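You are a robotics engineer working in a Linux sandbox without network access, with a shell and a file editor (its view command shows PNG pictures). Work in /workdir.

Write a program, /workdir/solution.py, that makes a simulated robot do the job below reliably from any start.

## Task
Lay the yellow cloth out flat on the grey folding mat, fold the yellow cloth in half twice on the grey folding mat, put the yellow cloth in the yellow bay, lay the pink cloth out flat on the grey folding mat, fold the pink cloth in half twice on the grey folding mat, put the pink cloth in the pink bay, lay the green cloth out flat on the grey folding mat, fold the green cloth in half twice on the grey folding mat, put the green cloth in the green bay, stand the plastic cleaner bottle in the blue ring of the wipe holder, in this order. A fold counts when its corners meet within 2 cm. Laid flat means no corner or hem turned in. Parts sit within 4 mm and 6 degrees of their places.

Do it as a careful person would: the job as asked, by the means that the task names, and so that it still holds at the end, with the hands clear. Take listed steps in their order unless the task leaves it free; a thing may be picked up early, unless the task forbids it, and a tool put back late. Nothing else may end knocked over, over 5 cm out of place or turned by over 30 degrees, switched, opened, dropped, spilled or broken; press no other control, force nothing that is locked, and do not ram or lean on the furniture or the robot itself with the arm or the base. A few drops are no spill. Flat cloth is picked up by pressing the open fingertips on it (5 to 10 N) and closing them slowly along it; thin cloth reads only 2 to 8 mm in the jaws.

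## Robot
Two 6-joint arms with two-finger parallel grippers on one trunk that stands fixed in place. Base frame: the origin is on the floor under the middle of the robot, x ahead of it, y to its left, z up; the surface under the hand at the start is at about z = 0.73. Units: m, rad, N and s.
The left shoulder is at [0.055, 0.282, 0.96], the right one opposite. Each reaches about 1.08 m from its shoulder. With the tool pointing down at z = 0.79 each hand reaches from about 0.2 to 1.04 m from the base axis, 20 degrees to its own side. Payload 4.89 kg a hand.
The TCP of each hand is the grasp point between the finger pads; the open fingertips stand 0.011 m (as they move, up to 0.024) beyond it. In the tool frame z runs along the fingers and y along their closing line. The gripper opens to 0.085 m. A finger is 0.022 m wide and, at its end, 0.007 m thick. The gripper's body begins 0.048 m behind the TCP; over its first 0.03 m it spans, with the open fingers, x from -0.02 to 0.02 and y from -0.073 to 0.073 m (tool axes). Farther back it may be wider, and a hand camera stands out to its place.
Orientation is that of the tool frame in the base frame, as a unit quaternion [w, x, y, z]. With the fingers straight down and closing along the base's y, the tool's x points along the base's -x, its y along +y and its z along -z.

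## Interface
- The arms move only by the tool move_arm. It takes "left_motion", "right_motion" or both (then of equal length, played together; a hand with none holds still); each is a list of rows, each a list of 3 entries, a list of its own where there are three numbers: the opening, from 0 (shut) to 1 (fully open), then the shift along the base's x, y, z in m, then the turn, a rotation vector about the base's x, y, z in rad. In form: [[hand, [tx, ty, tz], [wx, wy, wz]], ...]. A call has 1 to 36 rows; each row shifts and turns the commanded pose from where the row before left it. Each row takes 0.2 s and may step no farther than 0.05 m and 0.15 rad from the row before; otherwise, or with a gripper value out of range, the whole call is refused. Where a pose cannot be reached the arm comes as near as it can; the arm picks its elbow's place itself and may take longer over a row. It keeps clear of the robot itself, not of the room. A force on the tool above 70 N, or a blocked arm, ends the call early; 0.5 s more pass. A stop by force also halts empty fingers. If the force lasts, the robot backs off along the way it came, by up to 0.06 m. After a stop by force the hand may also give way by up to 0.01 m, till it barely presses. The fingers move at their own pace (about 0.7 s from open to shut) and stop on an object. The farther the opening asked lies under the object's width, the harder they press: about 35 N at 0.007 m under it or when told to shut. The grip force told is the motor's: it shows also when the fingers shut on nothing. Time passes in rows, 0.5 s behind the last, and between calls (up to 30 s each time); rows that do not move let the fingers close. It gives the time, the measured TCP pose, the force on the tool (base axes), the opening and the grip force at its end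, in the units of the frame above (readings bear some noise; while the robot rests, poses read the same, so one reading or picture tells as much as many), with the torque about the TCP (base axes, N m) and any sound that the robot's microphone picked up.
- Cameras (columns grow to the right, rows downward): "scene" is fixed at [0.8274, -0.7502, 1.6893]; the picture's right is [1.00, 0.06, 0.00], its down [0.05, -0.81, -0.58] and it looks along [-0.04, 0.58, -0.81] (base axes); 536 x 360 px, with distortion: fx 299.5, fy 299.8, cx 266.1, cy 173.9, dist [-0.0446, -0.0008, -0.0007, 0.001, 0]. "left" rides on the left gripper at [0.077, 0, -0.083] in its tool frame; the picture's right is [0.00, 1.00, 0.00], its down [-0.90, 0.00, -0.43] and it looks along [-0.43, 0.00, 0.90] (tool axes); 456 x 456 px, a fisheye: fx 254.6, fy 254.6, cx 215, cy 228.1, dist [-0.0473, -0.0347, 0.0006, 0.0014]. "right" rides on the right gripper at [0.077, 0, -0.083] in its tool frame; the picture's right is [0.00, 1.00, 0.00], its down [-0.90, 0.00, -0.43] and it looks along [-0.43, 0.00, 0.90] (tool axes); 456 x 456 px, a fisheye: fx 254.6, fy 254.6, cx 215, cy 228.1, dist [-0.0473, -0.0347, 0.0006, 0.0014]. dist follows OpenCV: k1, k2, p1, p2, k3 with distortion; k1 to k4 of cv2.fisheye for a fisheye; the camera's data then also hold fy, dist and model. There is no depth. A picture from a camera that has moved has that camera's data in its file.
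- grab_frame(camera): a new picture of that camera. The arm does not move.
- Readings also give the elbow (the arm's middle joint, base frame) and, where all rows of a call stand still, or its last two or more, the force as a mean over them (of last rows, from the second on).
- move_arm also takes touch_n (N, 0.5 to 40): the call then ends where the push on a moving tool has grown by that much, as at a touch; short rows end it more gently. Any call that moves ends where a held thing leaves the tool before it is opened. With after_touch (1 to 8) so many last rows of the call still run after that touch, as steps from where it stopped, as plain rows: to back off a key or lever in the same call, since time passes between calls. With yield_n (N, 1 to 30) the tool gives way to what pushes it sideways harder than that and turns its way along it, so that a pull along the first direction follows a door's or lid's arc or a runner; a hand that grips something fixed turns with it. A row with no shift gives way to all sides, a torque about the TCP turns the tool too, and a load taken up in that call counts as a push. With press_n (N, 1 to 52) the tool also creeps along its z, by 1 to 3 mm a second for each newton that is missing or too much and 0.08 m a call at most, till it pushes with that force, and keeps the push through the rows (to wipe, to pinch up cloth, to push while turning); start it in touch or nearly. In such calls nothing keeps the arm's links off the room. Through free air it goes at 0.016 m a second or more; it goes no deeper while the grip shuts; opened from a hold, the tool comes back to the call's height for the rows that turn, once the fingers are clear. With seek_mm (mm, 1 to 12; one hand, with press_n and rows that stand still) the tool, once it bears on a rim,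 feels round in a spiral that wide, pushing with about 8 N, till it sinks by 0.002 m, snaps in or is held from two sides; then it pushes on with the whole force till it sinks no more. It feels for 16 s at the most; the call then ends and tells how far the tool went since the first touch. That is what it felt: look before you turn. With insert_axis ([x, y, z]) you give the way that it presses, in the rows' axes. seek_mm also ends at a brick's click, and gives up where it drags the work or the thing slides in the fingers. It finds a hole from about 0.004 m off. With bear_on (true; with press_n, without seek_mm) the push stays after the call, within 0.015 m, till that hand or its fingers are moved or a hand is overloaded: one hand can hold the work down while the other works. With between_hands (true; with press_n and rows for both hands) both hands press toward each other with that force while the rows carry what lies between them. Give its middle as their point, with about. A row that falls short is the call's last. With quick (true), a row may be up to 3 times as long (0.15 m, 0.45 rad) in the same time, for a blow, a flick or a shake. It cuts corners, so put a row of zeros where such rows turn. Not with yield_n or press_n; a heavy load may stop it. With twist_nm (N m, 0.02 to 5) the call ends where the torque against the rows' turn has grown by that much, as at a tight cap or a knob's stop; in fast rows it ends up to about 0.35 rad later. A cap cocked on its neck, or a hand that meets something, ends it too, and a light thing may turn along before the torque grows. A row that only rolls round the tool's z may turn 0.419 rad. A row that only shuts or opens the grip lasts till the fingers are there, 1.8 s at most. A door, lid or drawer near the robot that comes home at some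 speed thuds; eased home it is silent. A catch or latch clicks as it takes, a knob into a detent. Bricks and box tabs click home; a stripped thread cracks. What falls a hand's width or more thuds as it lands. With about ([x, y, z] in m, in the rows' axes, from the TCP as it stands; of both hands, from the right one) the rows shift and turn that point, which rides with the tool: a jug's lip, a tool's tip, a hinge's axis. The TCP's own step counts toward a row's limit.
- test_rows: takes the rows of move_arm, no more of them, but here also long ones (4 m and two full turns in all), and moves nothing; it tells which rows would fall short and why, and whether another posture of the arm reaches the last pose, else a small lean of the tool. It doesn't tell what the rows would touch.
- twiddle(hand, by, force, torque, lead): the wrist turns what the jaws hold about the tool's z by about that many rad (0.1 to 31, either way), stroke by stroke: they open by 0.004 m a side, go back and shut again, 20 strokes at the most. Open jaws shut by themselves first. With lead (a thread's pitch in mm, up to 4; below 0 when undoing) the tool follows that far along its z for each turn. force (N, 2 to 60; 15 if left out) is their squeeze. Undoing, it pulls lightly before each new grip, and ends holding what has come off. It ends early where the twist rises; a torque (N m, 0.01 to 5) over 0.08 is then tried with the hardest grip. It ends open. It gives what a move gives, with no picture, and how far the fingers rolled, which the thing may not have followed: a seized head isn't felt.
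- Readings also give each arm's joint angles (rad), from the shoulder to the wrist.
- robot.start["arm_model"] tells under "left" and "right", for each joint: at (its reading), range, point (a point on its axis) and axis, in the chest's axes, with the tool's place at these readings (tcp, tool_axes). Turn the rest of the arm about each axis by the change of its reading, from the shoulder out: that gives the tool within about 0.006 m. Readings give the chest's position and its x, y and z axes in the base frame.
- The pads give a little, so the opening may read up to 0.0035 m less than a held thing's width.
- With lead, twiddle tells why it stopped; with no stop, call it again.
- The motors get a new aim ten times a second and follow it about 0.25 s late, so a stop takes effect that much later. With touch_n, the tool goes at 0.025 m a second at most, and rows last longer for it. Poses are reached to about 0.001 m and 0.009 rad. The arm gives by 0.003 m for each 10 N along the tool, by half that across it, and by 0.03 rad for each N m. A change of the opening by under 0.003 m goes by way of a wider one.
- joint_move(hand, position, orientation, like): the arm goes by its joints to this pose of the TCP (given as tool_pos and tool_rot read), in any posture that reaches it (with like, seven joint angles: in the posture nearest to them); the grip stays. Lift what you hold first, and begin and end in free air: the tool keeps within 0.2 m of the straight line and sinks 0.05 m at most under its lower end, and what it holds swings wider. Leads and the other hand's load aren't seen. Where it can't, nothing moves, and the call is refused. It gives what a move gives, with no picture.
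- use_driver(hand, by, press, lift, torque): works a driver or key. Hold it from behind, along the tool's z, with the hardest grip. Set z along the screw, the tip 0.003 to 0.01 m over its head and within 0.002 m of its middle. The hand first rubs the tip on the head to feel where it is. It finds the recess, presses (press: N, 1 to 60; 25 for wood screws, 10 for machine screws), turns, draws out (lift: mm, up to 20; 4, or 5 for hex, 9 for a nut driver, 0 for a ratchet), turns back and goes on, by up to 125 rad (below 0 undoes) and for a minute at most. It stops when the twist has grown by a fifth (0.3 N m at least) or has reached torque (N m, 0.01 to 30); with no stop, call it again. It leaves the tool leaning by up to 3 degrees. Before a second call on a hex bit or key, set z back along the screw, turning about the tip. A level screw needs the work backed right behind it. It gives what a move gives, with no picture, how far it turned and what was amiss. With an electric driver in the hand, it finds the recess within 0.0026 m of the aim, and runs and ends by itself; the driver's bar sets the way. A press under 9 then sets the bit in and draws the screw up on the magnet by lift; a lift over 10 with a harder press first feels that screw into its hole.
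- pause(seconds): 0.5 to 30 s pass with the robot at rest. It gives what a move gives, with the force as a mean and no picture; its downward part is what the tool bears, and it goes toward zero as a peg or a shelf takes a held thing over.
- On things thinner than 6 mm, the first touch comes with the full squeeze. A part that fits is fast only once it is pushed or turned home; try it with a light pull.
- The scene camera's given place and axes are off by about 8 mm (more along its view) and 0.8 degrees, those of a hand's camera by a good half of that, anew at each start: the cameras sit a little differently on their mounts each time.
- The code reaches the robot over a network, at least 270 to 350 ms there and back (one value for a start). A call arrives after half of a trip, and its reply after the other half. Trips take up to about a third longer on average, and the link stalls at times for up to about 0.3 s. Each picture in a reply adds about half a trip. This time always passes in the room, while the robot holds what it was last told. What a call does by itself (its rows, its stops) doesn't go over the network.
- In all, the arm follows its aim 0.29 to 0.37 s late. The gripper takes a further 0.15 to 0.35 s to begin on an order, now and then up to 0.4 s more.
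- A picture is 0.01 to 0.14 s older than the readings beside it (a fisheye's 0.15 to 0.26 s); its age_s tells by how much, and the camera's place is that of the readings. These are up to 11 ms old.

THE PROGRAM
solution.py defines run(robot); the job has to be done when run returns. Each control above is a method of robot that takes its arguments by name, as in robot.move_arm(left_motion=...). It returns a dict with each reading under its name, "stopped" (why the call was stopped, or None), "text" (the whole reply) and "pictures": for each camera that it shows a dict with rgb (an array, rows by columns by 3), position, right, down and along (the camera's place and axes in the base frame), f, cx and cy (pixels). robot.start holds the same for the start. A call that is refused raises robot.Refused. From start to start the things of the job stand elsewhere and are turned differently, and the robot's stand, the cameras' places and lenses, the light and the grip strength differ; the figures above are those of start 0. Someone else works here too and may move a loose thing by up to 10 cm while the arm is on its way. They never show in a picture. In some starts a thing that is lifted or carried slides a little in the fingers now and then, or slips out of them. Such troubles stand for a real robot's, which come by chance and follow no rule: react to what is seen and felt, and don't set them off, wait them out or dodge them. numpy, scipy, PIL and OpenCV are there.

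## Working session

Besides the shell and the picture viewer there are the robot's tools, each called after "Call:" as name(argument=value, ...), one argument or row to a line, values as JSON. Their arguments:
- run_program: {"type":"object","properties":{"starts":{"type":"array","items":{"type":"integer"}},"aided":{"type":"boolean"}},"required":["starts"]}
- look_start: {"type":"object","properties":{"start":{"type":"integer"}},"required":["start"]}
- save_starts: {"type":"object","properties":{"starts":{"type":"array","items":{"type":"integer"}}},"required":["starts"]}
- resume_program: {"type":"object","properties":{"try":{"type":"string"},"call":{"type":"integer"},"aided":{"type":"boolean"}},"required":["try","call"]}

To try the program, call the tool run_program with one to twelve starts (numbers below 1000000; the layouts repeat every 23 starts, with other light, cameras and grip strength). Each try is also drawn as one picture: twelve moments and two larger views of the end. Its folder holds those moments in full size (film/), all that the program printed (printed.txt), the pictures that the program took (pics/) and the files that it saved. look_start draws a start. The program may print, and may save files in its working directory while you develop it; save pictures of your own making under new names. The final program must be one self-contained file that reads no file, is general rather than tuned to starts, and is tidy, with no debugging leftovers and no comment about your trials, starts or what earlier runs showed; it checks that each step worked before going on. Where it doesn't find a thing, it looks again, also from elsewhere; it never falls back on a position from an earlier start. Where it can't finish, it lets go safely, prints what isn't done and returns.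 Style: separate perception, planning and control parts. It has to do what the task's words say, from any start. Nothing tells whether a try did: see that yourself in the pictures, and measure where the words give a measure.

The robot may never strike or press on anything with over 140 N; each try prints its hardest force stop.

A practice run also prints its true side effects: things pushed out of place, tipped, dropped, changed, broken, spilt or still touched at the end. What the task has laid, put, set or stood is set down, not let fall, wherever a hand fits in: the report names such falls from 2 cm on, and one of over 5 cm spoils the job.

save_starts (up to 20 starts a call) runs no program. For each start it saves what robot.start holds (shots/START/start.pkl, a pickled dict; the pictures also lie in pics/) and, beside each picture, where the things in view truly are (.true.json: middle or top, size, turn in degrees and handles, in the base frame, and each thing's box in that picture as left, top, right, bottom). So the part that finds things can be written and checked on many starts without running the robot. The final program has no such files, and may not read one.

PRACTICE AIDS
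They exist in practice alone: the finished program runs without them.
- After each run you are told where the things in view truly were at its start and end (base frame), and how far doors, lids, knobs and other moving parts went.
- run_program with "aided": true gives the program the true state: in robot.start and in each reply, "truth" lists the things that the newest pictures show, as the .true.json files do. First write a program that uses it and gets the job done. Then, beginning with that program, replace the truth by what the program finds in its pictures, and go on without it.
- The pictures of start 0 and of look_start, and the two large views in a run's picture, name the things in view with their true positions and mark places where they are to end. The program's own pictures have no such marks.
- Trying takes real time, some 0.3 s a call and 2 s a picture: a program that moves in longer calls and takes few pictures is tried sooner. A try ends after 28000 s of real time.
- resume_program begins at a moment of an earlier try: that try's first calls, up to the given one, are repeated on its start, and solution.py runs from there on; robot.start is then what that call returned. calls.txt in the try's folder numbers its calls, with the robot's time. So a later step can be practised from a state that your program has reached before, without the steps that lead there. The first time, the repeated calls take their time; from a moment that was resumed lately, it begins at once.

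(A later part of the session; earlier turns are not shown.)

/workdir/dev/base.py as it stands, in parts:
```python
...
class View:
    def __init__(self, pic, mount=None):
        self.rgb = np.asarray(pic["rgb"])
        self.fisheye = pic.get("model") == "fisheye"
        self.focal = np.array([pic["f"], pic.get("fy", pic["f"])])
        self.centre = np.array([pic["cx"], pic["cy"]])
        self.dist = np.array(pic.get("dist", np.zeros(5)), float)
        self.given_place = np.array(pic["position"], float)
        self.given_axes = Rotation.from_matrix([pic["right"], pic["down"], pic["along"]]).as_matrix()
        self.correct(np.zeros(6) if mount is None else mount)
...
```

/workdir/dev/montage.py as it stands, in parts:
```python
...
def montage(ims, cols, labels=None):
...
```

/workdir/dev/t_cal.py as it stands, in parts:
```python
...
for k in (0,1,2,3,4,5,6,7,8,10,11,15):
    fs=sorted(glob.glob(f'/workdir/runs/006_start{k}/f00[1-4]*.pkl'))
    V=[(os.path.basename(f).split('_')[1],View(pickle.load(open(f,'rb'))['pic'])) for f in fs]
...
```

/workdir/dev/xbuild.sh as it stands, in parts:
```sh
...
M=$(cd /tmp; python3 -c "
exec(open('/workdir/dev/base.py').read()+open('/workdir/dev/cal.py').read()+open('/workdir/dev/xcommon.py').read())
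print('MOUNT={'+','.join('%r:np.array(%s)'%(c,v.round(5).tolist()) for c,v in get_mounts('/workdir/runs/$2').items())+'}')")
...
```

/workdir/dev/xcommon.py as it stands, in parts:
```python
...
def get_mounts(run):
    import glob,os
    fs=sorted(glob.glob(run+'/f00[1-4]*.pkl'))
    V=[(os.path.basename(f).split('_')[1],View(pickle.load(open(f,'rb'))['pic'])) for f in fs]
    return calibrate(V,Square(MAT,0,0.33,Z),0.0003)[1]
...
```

```bash
cd /workdir; mkdir -p src
cat > src/1_common.py <<'E'
"""Flattens three cloths, folds each twice, puts each in its bay and stands the bottle in its ring.

Three parts follow the shared helpers: perception (pictures to things on the table), planning
(things to grips and paths) and control (paths to robot calls, with a check after each step).
"""
from dataclasses import dataclass, replace
from itertools import combinations, product

import cv2
import numpy as np
from scipy.optimize import least_squares
from scipy.spatial.transform import Rotation
import time, pickle  #DBG
LOGF = []  #DBG
def log(*a):  #DBG
    if not LOGF: LOGF.append(open('log.txt', 'w'))  #DBG
    print(*[np.round(x, 4).tolist() if isinstance(x, np.ndarray) else round(float(x), 4) if isinstance(x, (float, np.floating)) else x for x in a], file=LOGF[0], flush=True)  #DBG
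OPT = {}  #DBG

HANDS = ("left", "right")
SIDE = {"left": 1.0, "right": -1.0}
OTHER = {"left": "right", "right": "left"}
CLOTHS = ("yellow", "pink", "green")
UP = np.array([0.0, 0.0, 1.0])

TABLE_Z = 0.73
CLOTH_SIDE = 0.25
CLOTH_THICKNESS = 0.0012


def norm(v):
    return np.linalg.norm(v, axis=-1)


def unit(v):
    v = np.asarray(v, float)
    return v / np.maximum(norm(v), 1e-12)[..., None]


def heading(angle):
    return np.array([np.cos(angle), np.sin(angle)])


def bearing(v):
    return np.arctan2(v[..., 1], v[..., 0])


def wrap(angle, period=2 * np.pi):
    return (angle + period / 2) % period - period / 2


def perp(v):
    return np.array([-v[1], v[0]])


def cross(a, b):
    return a[..., 0] * b[..., 1] - a[..., 1] * b[..., 0]


def at(xy, z):
    return np.array([xy[0], xy[1], z])


def bell(x, width):
    return np.exp(-(x / width) ** 2)


@dataclass
class Square:
    """A square lying level at height z."""
    centre: np.ndarray
    yaw: float
    side: float
    z: float

    def point(self, ahead, left=0.0):
        return self.centre + ahead * heading(self.yaw) + left * perp(heading(self.yaw))

    def normals(self):
        return np.array([heading(self.yaw + k * np.pi / 2) for k in range(4)])

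    def outside(self, xy):
        """How far points lie outside the square; below zero inside it."""
        return ((np.asarray(xy) - self.centre) @ self.normals().T).max(-1) - self.side / 2


E
cat > src/2_perception.py <<'E'
# ======================================================================================
# Perception
# ======================================================================================

# Hue, its tolerance (degrees) and the least saturation of each colour.
COLOURS = {"yellow": (47, 17, 0.38), "pink": (338, 24, 0.2), "green": (138, 35, 0.24),
           "blue": (212, 22, 0.4), "orange": (14, 14, 0.55)}


class View:
    """One picture with its camera model; mount is the camera's shift and turn in its own axes."""

    def __init__(self, camera, picture, mount=np.zeros(6)):
        self.camera = camera
        self.rgb = np.asarray(picture["rgb"])
        self.fisheye = picture.get("model") == "fisheye"
        self.focal = np.array([picture["f"], picture.get("fy", picture["f"])])
        self.centre = np.array([picture["cx"], picture["cy"]])
        self.dist = np.array(picture.get("dist", np.zeros(5)), float)
        self.given_place = np.array(picture["position"], float)
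        self.given_axes = Rotation.from_matrix([picture["right"], picture["down"], picture["along"]]).as_matrix()
        self.correct(mount)

    def correct(self, mount):
        self.place = self.given_place + mount[:3] @ self.given_axes
        self.axes = Rotation.from_rotvec(mount[3:]).as_matrix().T @ self.given_axes

    def project(self, points):
        x, y, z = np.moveaxis((np.asarray(points, float) - self.place) @ self.axes.T, -1, 0)
        k = self.dist
        if self.fisheye:
            r = np.maximum(np.hypot(x, y), 1e-9)
            angle = np.arctan2(r, z)
            t = np.minimum(angle, 1.25) ** 2
            scale = angle * (1 + t * (k[0] + t * (k[1] + t * (k[2] + t * k[3])))) / r
            u, v = x * scale, y * scale
        else:
            x, y = x / np.maximum(z, 1e-3), y / np.maximum(z, 1e-3)
            t = np.minimum(x * x + y * y, 2.5)
            scale = 1 + t * (k[0] + t * (k[1] + t * k[4]))
            u = x * scale + 2 * k[2] * x * y + k[3] * (t + 2 * x * x)
            v = y * scale + k[2] * (t + 2 * y * y) + 2 * k[3] * x * y
        return np.stack([u, v], -1) * self.focal + self.centre

    def rays(self, pixels):
        pixels = np.asarray(pixels, float).reshape(-1, 1, 2)
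        matrix = np.array([[self.focal[0], 0, self.centre[0]], [0, self.focal[1], self.centre[1]], [0, 0, 1]])
        undistort = cv2.fisheye.undistortPoints if self.fisheye else cv2.undistortPoints
        flat = undistort(pixels, matrix, self.dist)[:, 0]
        return unit(np.c_[flat, np.ones(len(flat))] @ self.axes)

    def on_plane(self, pixels, z):
        rays = self.rays(pixels)
        return (self.place + rays * ((z - self.place[2]) / rays[:, 2])[:, None])[:, :2]


class Grid:
    """A top view of part of the table: rows run along -x, columns along -y."""

    def __init__(self, centre, half, step):
        half = np.broadcast_to(half, 2)
        self.step = step
        self.corner = np.asarray(centre[:2], float) + half
        self.shape = tuple(int(round(2 * h / step)) for h in half)

    def xy(self, pixels):
        return self.corner - np.asarray(pixels, float)[..., ::-1] * self.step

    def pixels(self, xy):
        return ((self.corner - np.asarray(xy, float)) / self.step)[..., ::-1]

    def warp(self, view, z, cell=8):
        """The picture as it would look from above if all that it shows lay at height z."""
        rows, cols = (n // cell + 3 for n in self.shape)
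        xy = self.xy(np.moveaxis(np.indices((rows, cols))[::-1], 0, -1) * cell - (cell + 1) / 2)
        coarse = view.project(np.dstack([xy, np.full((rows, cols), z)])).astype(np.float32)
        fine = cv2.resize(coarse, None, fx=cell, fy=cell)[cell:cell + self.shape[0], cell:cell + self.shape[1]]
        return cv2.remap(view.rgb, np.ascontiguousarray(fine), None, cv2.INTER_LINEAR).astype(np.float32)

    def fill(self, mask, square, value, margin=0.0):
        reach = square.side / 2 + margin
        corners = [square.point(a * reach, b * reach) for a, b in ((1, 1), (1, -1), (-1, -1), (-1, 1))]
        cv2.fillPoly(mask, [np.round(self.pixels(corners)).astype(np.int32)], value)


def sample(image, pixels):
    return cv2.remap(image, np.asarray(pixels, np.float32), None, cv2.INTER_LINEAR)


def balanced(image):
    """The picture with the colour cast of its greys taken out, scaled to 0..1."""
    few = image[::5, ::5].reshape(-1, 3).astype(np.float32)
    grey = few[(few.min(1) > 40) & (few.max(1) < 245) & (np.ptp(few, axis=1) < 0.2 * few.max(1))]
    gain = 1 / np.median(grey / grey.mean(1, keepdims=True), axis=0) if len(grey) > 50 else np.ones(3)
    return (image * (gain / 255).astype(np.float32)).astype(np.float32)


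def colour_mask(image, colour):
    """Where a balanced picture has this colour; a blurred border is cut halfway."""
    hue, tolerance, saturation = COLOURS[colour]
    h, s, v = cv2.split(cv2.cvtColor(cv2.GaussianBlur(image, (0, 0), 0.8), cv2.COLOR_RGB2HSV))
    loose = (np.abs(wrap(h - hue, 360)) < tolerance) & (v > 0.07)
    core = loose & (s > saturation)
    if core.sum() < 20:
        return core.astype(np.uint8)
    chroma = s * v
    mask = loose & ((chroma > 0.5 * np.median(chroma[core])) | (s > 0.8 * np.median(s[core])))
    return mask.astype(np.uint8) & cv2.dilate(core.astype(np.uint8), np.ones((5, 5)))


def blobs(mask):
    """The outer contours of a mask, the largest first."""
    return sorted(cv2.findContours(mask, cv2.RETR_EXTERNAL, cv2.CHAIN_APPROX_NONE)[0],
                  key=cv2.contourArea, reverse=True)


def area_of(polygon):
    return cross(polygon, np.roll(polygon, -1, 0)).sum() / 2


def outline_of(mask, grid):
    """The border of the largest blob: smoothed, counterclockwise, a point each millimetre."""
    found = blobs(mask)
    if not found or cv2.contourArea(found[0]) * grid.step ** 2 < 0.002:
        return None
    points = grid.xy(found[0][:, 0])
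    points = sum(w * np.roll(points, k, 0) for k, w in zip(range(-2, 3), (1, 2, 3, 2, 1))) / 9
    points = points if area_of(points) > 0 else points[::-1]
    closed = np.vstack([points, points[:1]])
    run = np.r_[0, np.cumsum(norm(np.diff(closed, axis=0)))]
    even = np.linspace(0, run[-1], int(run[-1] / 0.001), endpoint=False)
    points = np.c_[np.interp(even, run, closed[:, 0]), np.interp(even, run, closed[:, 1])]
    along = unit(np.roll(points, -2, 0) - np.roll(points, 2, 0))
    return points + 0.5 * grid.step * np.c_[along[:, 1], -along[:, 0]]


def fit_line(points):
    """A point on the line through the points, and its direction from the first toward the last."""
    x, y, px, py = cv2.fitLine((points * 1000).astype(np.float32), cv2.DIST_HUBER, 1.0, 0.01, 0.01).ravel()
    direction = np.array([x, y], float)
    return np.array([px, py], float) / 1000, direction * (1 if direction @ (points[-1] - points[0]) > 0 else -1)


def meet(line, other):
    (p, d), (q, e) = line, other
    return p + d * cross(q - p, e) / (cross(d, e) or 1e-9)


def triangulate(places, rays):
    """The point nearest to all the rays, and its greatest distance from one of them."""
    across = [np.eye(3) - np.outer(ray, ray) for ray in rays]
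    point = np.linalg.lstsq(sum(across), sum(m @ p for m, p in zip(across, places)), rcond=None)[0]
    return point, max(norm(m @ (point - p)) for m, p in zip(across, places))


# ---------------------------------------------------------------- the mat and the cameras

def find_mat(view):
    """The large plain light square on the table, roughly."""
    grid = Grid([0.85, 0.0], [0.35, 0.6], 0.003)
    top = cv2.GaussianBlur(grid.warp(view, TABLE_Z), (0, 0), 0.8)
    grey = top.mean(2)
    plain = np.ptp(top, axis=2) < 0.22 * grey
    best, best_fill = None, 0.85
    for level in range(70, 220, 15):
        mask = cv2.morphologyEx((plain & (grey > level)).astype(np.uint8), cv2.MORPH_OPEN, np.ones((9, 9)))
        for contour in blobs(mask):
            box = grid.xy(cv2.boxPoints(cv2.minAreaRect(contour)))
            sides = norm(box[1:3] - box[:2])
            fill = cv2.contourArea(contour) * grid.step ** 2 / max(sides.max(), 1e-3) ** 2
            if 1.05 * CLOTH_SIDE < sides.min() and sides.max() < 1.8 * CLOTH_SIDE and fill > best_fill:
                best = Square(box.mean(0), wrap(bearing(box[1] - box[0]), np.pi / 2), sides.mean(), TABLE_Z)
                best_fill = fill
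    return best


def mat_edge_pixels(view, mat, span):
    """Pixels where the light mat meets the dark table, and the number of the side that each lies on."""
    grey = view.rgb.astype(np.float32).mean(2)
    chroma = np.ptp(view.rgb, axis=2).astype(np.float32)
    across = np.arange(-span, span, 0.0005)
    pixels, sides = [], []
    for side, normal in enumerate(mat.normals()):
        feet = mat.centre + mat.side * (normal / 2 + np.outer(np.linspace(-0.46, 0.46, 24), perp(normal)))
        xy = feet[:, None] + across[:, None] * normal
        scan = view.project(np.dstack([xy, np.full(xy.shape[:2], mat.z)]))
        level, tint = sample(grey, scan), sample(chroma, scan)
        drop = -cv2.Sobel(cv2.GaussianBlur(level, (13, 1), 2.0), cv2.CV_32F, 1, 0, ksize=1)
        for i, j in enumerate(drop.argmax(1)):
            if not 9 <= j < len(across) - 9:
                continue
            inner, outer = level[i, j - 9], level[i, j + 9]
            if 0.25 * inner < outer < 0.75 * inner and tint[i, j - 9:j + 9].max() < 0.22 * inner:
                before, peak, after = drop[i, j - 1:j + 2]
                shift = 0.5 * (before - after) / min(before - 2 * peak + after, -1e-6)
                pixels.append(scan[i, j] + shift * (scan[i, j + 1] - scan[i, j]))
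                sides.append(side)
    return np.reshape(pixels, (-1, 2)), np.array(sides, int)


def calibrate(views, mat):
    """Fits the mat (at its known height) and the hand cameras' mounts to the mat's edges in the views."""
    guess = np.r_[mat.centre, mat.yaw, mat.side, np.zeros(12)]
    doubt = np.r_[np.ones(4), ([0.004] * 3 + [0.007] * 3) * 2]

    def apply(x):
        mounts = {"left": x[4:10], "right": x[10:]}
        for view in views:
            view.correct(mounts[view.camera])
        return Square(x[:2], x[2], x[3], mat.z), mounts

    def misfit(x, edges):
        square = apply(x)[0]
        parts = [(x - guess) / doubt]
        for view, (pixels, sides) in zip(views, edges):
            if len(sides):
                out = ((view.on_plane(pixels, mat.z) - square.centre) * square.normals()[sides]).sum(1)
                parts.append((out - square.side / 2) / 0.001)
        return np.concatenate(parts)

    x = guess
    for span in (0.024, 0.009):
        square = apply(x)[0]
        edges = [mat_edge_pixels(view, square, span) for view in views]
        x = least_squares(misfit, x, args=(edges,), loss="cauchy", f_scale=100 * span, x_scale=0.003, max_nfev=15).x
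    return apply(x)


# ---------------------------------------------------------------- cloth

@dataclass
class Tip:
    """A point where a cloth's outline turns sharply outward."""
    xy: np.ndarray
    legs: np.ndarray        # the directions in which the outline leaves it
    angle: float            # between the legs
    straight: float         # how far both legs run straight
    height: float = 0.0     # above the surface

    @property
    def outward(self):
        return -unit(self.legs.sum(0))

    @property
    def cornerness(self):
        """0..1: how much it looks like a real corner of the cloth lying flat."""
        square = bell(self.angle - np.pi / 2, 0.3)
        return square * min(self.straight / 0.04, 1) * (0.3 + 0.7 * bell(max(self.height, 0), 0.012))


def find_tips(outline):
    ahead, behind = np.roll(outline, -10, 0) - outline, outline - np.roll(outline, 10, 0)
    turn = wrap(bearing(ahead) - bearing(behind))
    peaks = (turn > 0.5) & (turn >= np.max([np.roll(turn, k) for k in range(-9, 10)], axis=0))
    tips = []
    for i in np.flatnonzero(peaks):
        lines, straight = [], []
        for way in (1, -1):
            leg = outline[(i + way * np.arange(4, 70)) % len(outline)]
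            point, direction = fit_line(leg[:19])
            strays = np.abs(cross(leg - point, direction)) > 0.001 + 0.08 * norm(leg - leg[0])
            lines.append((point, direction))
            straight.append(0.001 * (4 + np.argmax(np.r_[strays, True])))
        legs = np.array([direction for _, direction in lines])
        apex = meet(*lines)
        sharp = norm(apex - outline[i]) < 0.0045
        tips.append(Tip(apex if sharp else outline[i], legs, np.arccos(np.clip(legs[0] @ legs[1], -1, 1)),
                        min(straight) * (1 if sharp else 0.4)))
    return tips


def pair_tips(views, tip_sets, z):
    """The tips that both views show, placed in space."""
    matches = []
    for (i, a), (j, b) in product(*map(enumerate, tip_sets)):
        if norm(a.xy - b.xy) < 0.04 and a.outward @ b.outward > 0.6:
            rays = [unit(at(tip.xy, z) - view.place) for tip, view in zip((a, b), views)]
            point, miss = triangulate([view.place for view in views], rays)
            if miss < 0.003 and -0.007 < point[2] - z < 0.05:
                matches.append((miss + 0.1 * abs(point[2] - z), i, j, point))
    tips, used = [], set()
    for _, i, j, point in sorted(matches, key=lambda match: match[0]):
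        if not used & {(0, i), (1, j)}:
            used |= {(0, i), (1, j)}
            a, b = tip_sets[0][i], tip_sets[1][j]
            angle = max(a.angle, b.angle, key=lambda value: abs(value - np.pi / 2))
            tips.append(Tip(point[:2], unit(a.legs + b.legs), (a.angle + b.angle + angle) / 3,
                            (a.straight + b.straight) / 2, point[2] - z))
    return tips


@dataclass
class Quad:
    """Four straight sides fitted to an outline."""
    corners: np.ndarray     # counterclockwise
    gaps: np.ndarray        # from each corner to the outline
    stray: float            # the outline's greatest distance from the sides

    @property
    def centre(self):
        return self.corners.mean(0)

    @property
    def sides(self):
        return norm(np.roll(self.corners, -1, 0) - self.corners)

    @property
    def middles(self):
        return (np.roll(self.corners, -1, 0) + self.corners) / 2

    @property
    def normals(self):
        along = unit(np.roll(self.corners, -1, 0) - self.corners)
        return np.c_[along[:, 1], -along[:, 0]]

    @property
    def skew(self):
        return np.abs((self.normals * np.roll(self.normals, 1, 0)).sum(1)).max()


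def fit_quad(outline):
    box = cv2.boxPoints(cv2.minAreaRect((outline * 1000).astype(np.float32))).astype(float) / 1000
    quad = Quad(box if area_of(box) > 0 else box[::-1], np.zeros(4), 0.0)
    for _ in range(2):
        lines = []
        nearest = (outline @ quad.normals.T - (quad.middles * quad.normals).sum(1)).argmax(1)
        for k in range(4):
            along = (outline - quad.middles[k]) @ perp(quad.normals[k])
            points = outline[(nearest == k) & (np.abs(along) < 0.42 * quad.sides[k])]
            lines.append(fit_line(points) if len(points) > 20 else (quad.middles[k], perp(quad.normals[k])))
        quad.corners = np.array([meet(lines[k - 1], lines[k]) for k in range(4)])
    quad.gaps = norm(outline[:, None] - quad.corners).min(0)
    quad.stray = np.abs((outline @ quad.normals.T - (quad.middles * quad.normals).sum(1)).max(1)).max()
    return quad


@dataclass
class Cloth:
    """A cloth as seen from above."""
    outline: np.ndarray
    tips: list
    z: float                # of the surface under it
    others: np.ndarray      # points of the other cloths nearby

    def __post_init__(self):
        self.area = area_of(self.outline)
        moments = cv2.moments((self.outline * 1000).astype(np.float32))
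        self.centre = np.array([moments["m10"], moments["m01"]]) / moments["m00"] / 1000
        self.quad = fit_quad(self.outline)

    def depth(self, xy):
        """How far a point lies inside the outline."""
        contour = (self.outline * 1000).astype(np.float32)
        return cv2.pointPolygonTest(contour, tuple(float(v) * 1000 for v in xy), True) / 1000

    def room(self, xy):
        """How far a point is from the other cloths."""
        return norm(self.others - xy).min() if len(self.others) else 1.0


def find_cloth(views, colour, grid, z, hidden=()):
    """The cloth of this colour in two views; the squares in hidden are left out of the search."""
    allowed = np.ones(grid.shape, np.uint8)
    for square in hidden:
        grid.fill(allowed, square, 0, 0.012)
    tops = [balanced(grid.warp(view, z + CLOTH_THICKNESS)) for view in views]
    masks = [cv2.morphologyEx(colour_mask(top, colour), cv2.MORPH_CLOSE, np.ones((3, 3))) & allowed for top in tops]
    both = outline_of(masks[0] & masks[1], grid)
    if both is None:
        return None
    tips = pair_tips(views, [find_tips(outline_of(mask, grid)) for mask in masks], z + CLOTH_THICKNESS)
    for tip in find_tips(both):
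        if all(norm(tip.xy - known.xy) > 0.015 for known in tips):
            tips.append(replace(tip, straight=0.5 * tip.straight, height=0.01))
    others = []
    for other in set(CLOTHS) - {colour}:
        mask = colour_mask(np.ascontiguousarray(tops[0][::4, ::4]), other) & allowed[::4, ::4]
        others.extend(grid.xy(4 * np.argwhere(cv2.morphologyEx(mask, cv2.MORPH_OPEN, np.ones((3, 3))))[:, ::-1]))
    return Cloth(both, tips, z, np.reshape(others, (-1, 2)))


E
cat > dev/t_tips.py <<'E'
import sys,glob,os
sys.path.insert(0,'/workdir/dev'); from montage import montage
os.chdir('/tmp')
exec(open('/workdir/src/1_common.py').read()+open('/workdir/src/2_perception.py').read())
MAT=Square(np.array([0.795,-0.055]),0,0.33,0.733); HOLD=[Square(np.array([0.814,-0.424]),0,0.356,0.735)]
def load(f,m=None):
    c=os.path.basename(f).split('_')[1]; return View(c,pickle.load(open(f,'rb'))['pic'],*([m[c]] if m else []))
ims=[];lab=[]
for k in (1,4,5,6,7,8,10,15):
    d=f'/workdir/runs/006_start{k}'; col=open(d+'/log.txt').readline().strip()
    mat,mo=calibrate([load(f) for f in sorted(glob.glob(d+'/f00[1-4]*.pkl'))],MAT)
    fs=[f for f in sorted(glob.glob(d+'/f0*.pkl'))[4:] if 'scene' not in f]
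    for i in range(0,6,2):
        V=[load(f,mo) for f in fs[i:i+2]]; G=Grid(MAT.centre+[0,0.02],[0.22,0.25],0.001)
        t=time.time(); c=find_cloth(V,col,G,0.733,HOLD); t=time.time()-t
        D=Grid(c.centre,[0.16,0.18],0.0012); im=np.ascontiguousarray(D.warp(V[0],0.734).astype(np.uint8)[...,::-1])
        cv2.polylines(im,[np.round(D.pixels(c.outline)).astype(np.int32)],True,(255,255,255),1)
        for tp in c.tips:
            p=np.round(D.pixels(tp.xy)).astype(int); cv2.circle(im,tuple(p.tolist()),2,(255,0,0),-1)
            if tp.cornerness>0.05 or tp.angle<1.2: cv2.putText(im,'%d %d h%d'%(tp.cornerness*100,np.degrees(tp.angle),tp.height*1000),(int(np.clip(p[0]-35,0,215)),int(p[1]+(16 if p[1]>133 else -8))),0,0.42,(0,0,0),1,cv2.LINE_AA)
        ims.append(im); lab.append('%d A%.3f t%.2f'%(k,c.area,t))
cv2.imwrite('/workdir/view/m.png',montage(ims,6,lab))
E
python3 dev/t_tips.py
```

```text
(no output)
```

View /workdir/view/m.png

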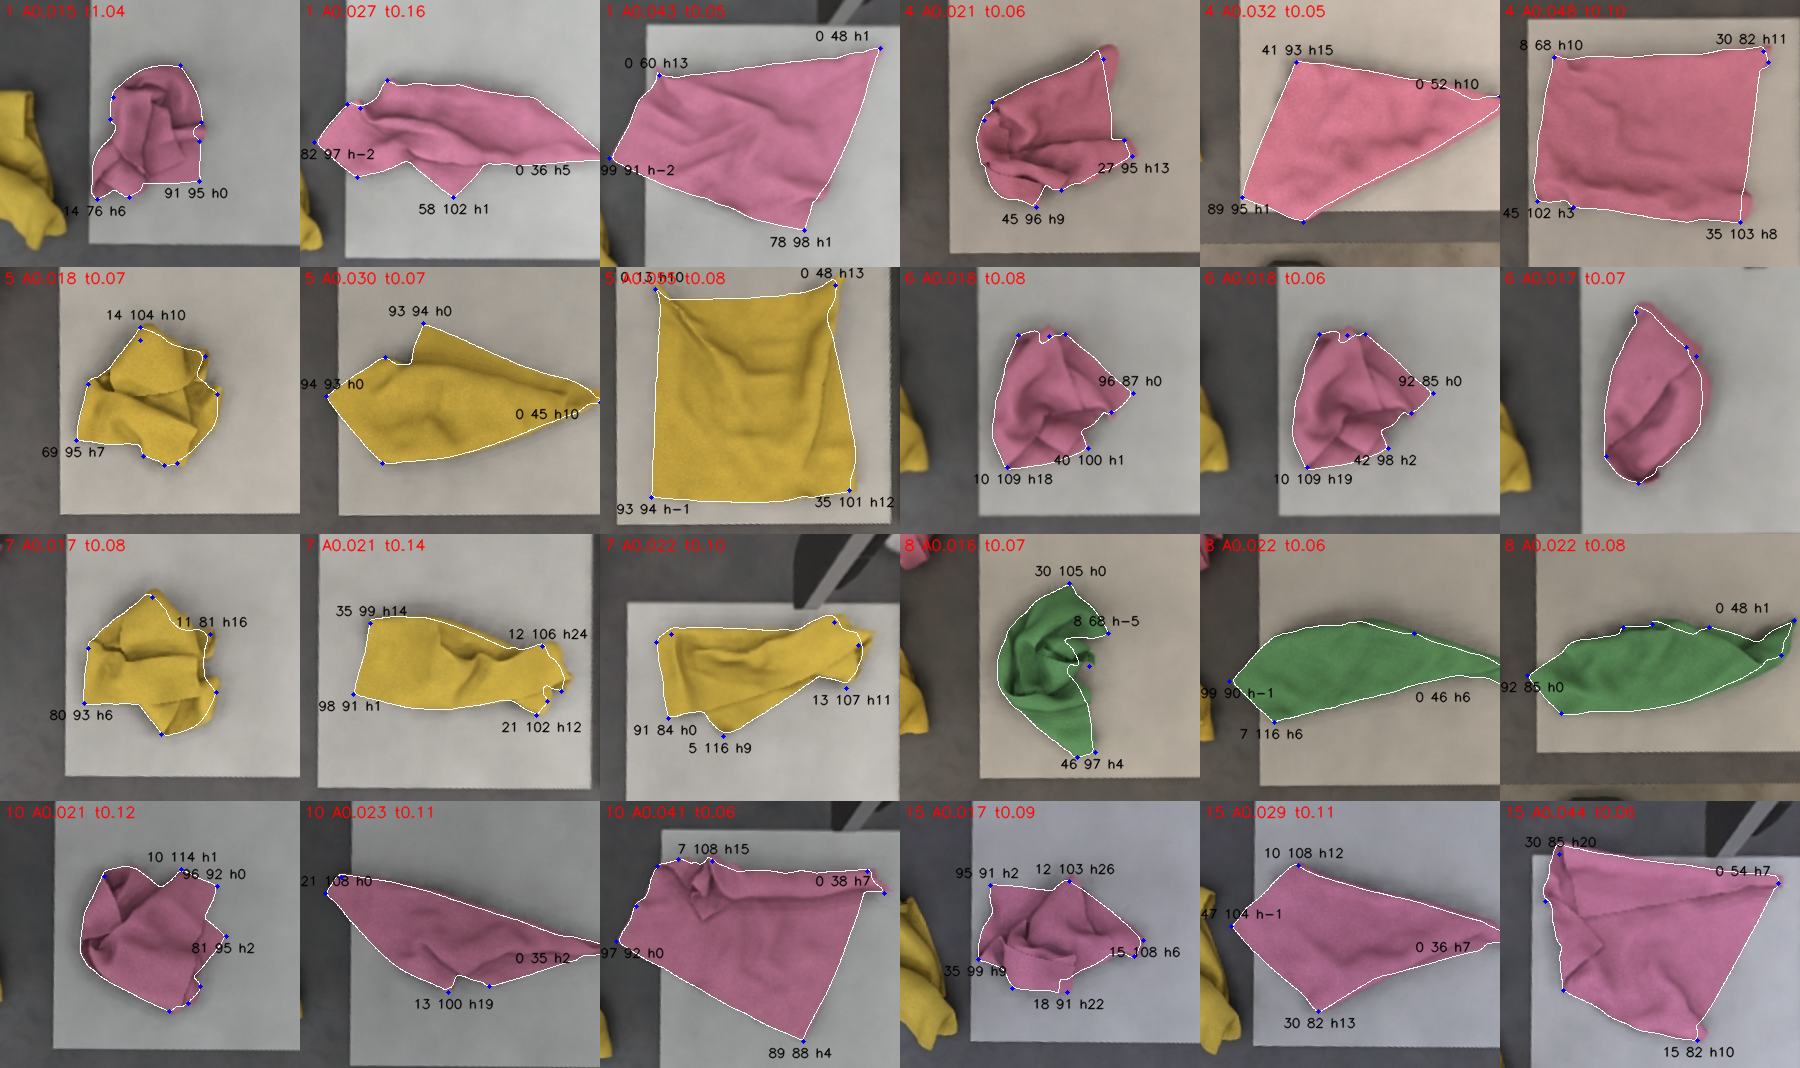

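```bash
cd /workdir && ls -la . dev src && cat src/1_common.py
```

```text
.:
total 60
drwxr-xr-x  9 agent agent  4096 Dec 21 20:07 .
drwxr-xr-x 22 root  root   4096 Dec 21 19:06 ..
drwxr-xr-x  2 agent agent  4096 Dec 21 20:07 dev
drwxr-xr-x  2 agent agent  4096 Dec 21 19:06 pics
drwxr-xr-x 34 agent agent  4096 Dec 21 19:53 runs
drwxr-xr-x 25 agent agent  4096 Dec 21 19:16 shots
-rw-r--r--  1 agent agent 17316 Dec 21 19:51 solution.py
drwxr-xr-x  2 agent agent  4096 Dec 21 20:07 src
drwxr-xr-x  3 agent agent  4096 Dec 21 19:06 start0
drwxr-xr-x  2 agent agent  4096 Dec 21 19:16 view

dev:
total 80
drwxr-xr-x 2 agent agent 4096 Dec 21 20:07 .
drwxr-xr-x 9 agent agent 4096 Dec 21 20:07 ..
-rw-r--r-- 1 agent agent 9205 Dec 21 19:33 base.py
-rw-r--r-- 1 agent agent 3996 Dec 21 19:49 cal.py
-rw-r--r-- 1 agent agent  778 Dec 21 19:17 e1.py
-rw-r--r-- 1 agent agent 1377 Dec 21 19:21 e2.py
-rw-r--r-- 1 agent agent 4351 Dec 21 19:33 e3.py
-rw-r--r-- 1 agent agent 2087 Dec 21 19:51 e4.py
-rw-r--r-- 1 agent agent  162 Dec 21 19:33 guard.py
-rw-r--r-- 1 agent agent 3248 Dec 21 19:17 lib0.py
-rw-r--r-- 1 agent agent 3797 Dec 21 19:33 mock.py
-rw-r--r-- 1 agent agent  783 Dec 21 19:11 montage.py
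-rw-r--r-- 1 agent agent  733 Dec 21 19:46 show.py
-rw-r--r-- 1 agent agent  617 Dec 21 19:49 t_cal.py
-rw-r--r-- 1 agent agent 1585 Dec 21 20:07 t_tips.py
-rwxr-xr-x 1 agent agent  438 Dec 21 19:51 xbuild.sh
-rw-r--r-- 1 agent agent 1710 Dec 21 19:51 xcommon.py

src:
total 32
drwxr-xr-x 2 agent agent  4096 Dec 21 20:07 .
drwxr-xr-x 9 agent agent  4096 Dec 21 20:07 ..
-rw-r--r-- 1 agent agent  2225 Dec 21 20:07 1_common.py
-rw-r--r-- 1 agent agent 17429 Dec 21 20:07 2_perception.py
"""Flattens three cloths, folds each twice, puts each in its bay and stands the bottle in its ring.

Three parts follow the shared helpers: perception (pictures to things on the table), planning
(things to grips and paths) and control (paths to robot calls, with a check after each step).
"""
from dataclasses import dataclass, replace
from itertools import combinations, product

import cv2
import numpy as np
from scipy.optimize import least_squares
from scipy.spatial.transform import Rotation
import time, pickle  #DBG
LOGF = []  #DBG
def log(*a):  #DBG
    if not LOGF: LOGF.append(open('log.txt', 'w'))  #DBG
    print(*[np.round(x, 4).tolist() if isinstance(x, np.ndarray) else round(float(x), 4) if isinstance(x, (float, np.floating)) else x for x in a], file=LOGF[0], flush=True)  #DBG
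OPT = {}  #DBG

HANDS = ("left", "right")
SIDE = {"left": 1.0, "right": -1.0}
OTHER = {"left": "right", "right": "left"}
CLOTHS = ("yellow", "pink", "green")
UP = np.array([0.0, 0.0, 1.0])

TABLE_Z = 0.73
CLOTH_SIDE = 0.25
CLOTH_THICKNESS = 0.0012


def norm(v):
    return np.linalg.norm(v, axis=-1)


def unit(v):
    v = np.asarray(v, float)
    return v / np.maximum(norm(v), 1e-12)[..., None]


def heading(angle):
    return np.array([np.cos(angle), np.sin(angle)])


def bearing(v):
    return np.arctan2(v[..., 1], v[..., 0])


def wrap(angle, period=2 * np.pi):
    return (angle + period / 2) % period - period / 2


def perp(v):
    return np.array([-v[1], v[0]])


def cross(a, b):
    return a[..., 0] * b[..., 1] - a[..., 1] * b[..., 0]


def at(xy, z):
    return np.array([xy[0], xy[1], z])


def bell(x, width):
    return np.exp(-(x / width) ** 2)


@dataclass
class Square:
    """A square lying level at height z."""
    centre: np.ndarray
    yaw: float
    side: float
    z: float

    def point(self, ahead, left=0.0):
        return self.centre + ahead * heading(self.yaw) + left * perp(heading(self.yaw))

    def normals(self):
        return np.array([heading(self.yaw + k * np.pi / 2) for k in range(4)])

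    def outside(self, xy):
        """How far points lie outside the square; below zero inside it."""
        return ((np.asarray(xy) - self.centre) @ self.normals().T).max(-1) - self.side / 2
```

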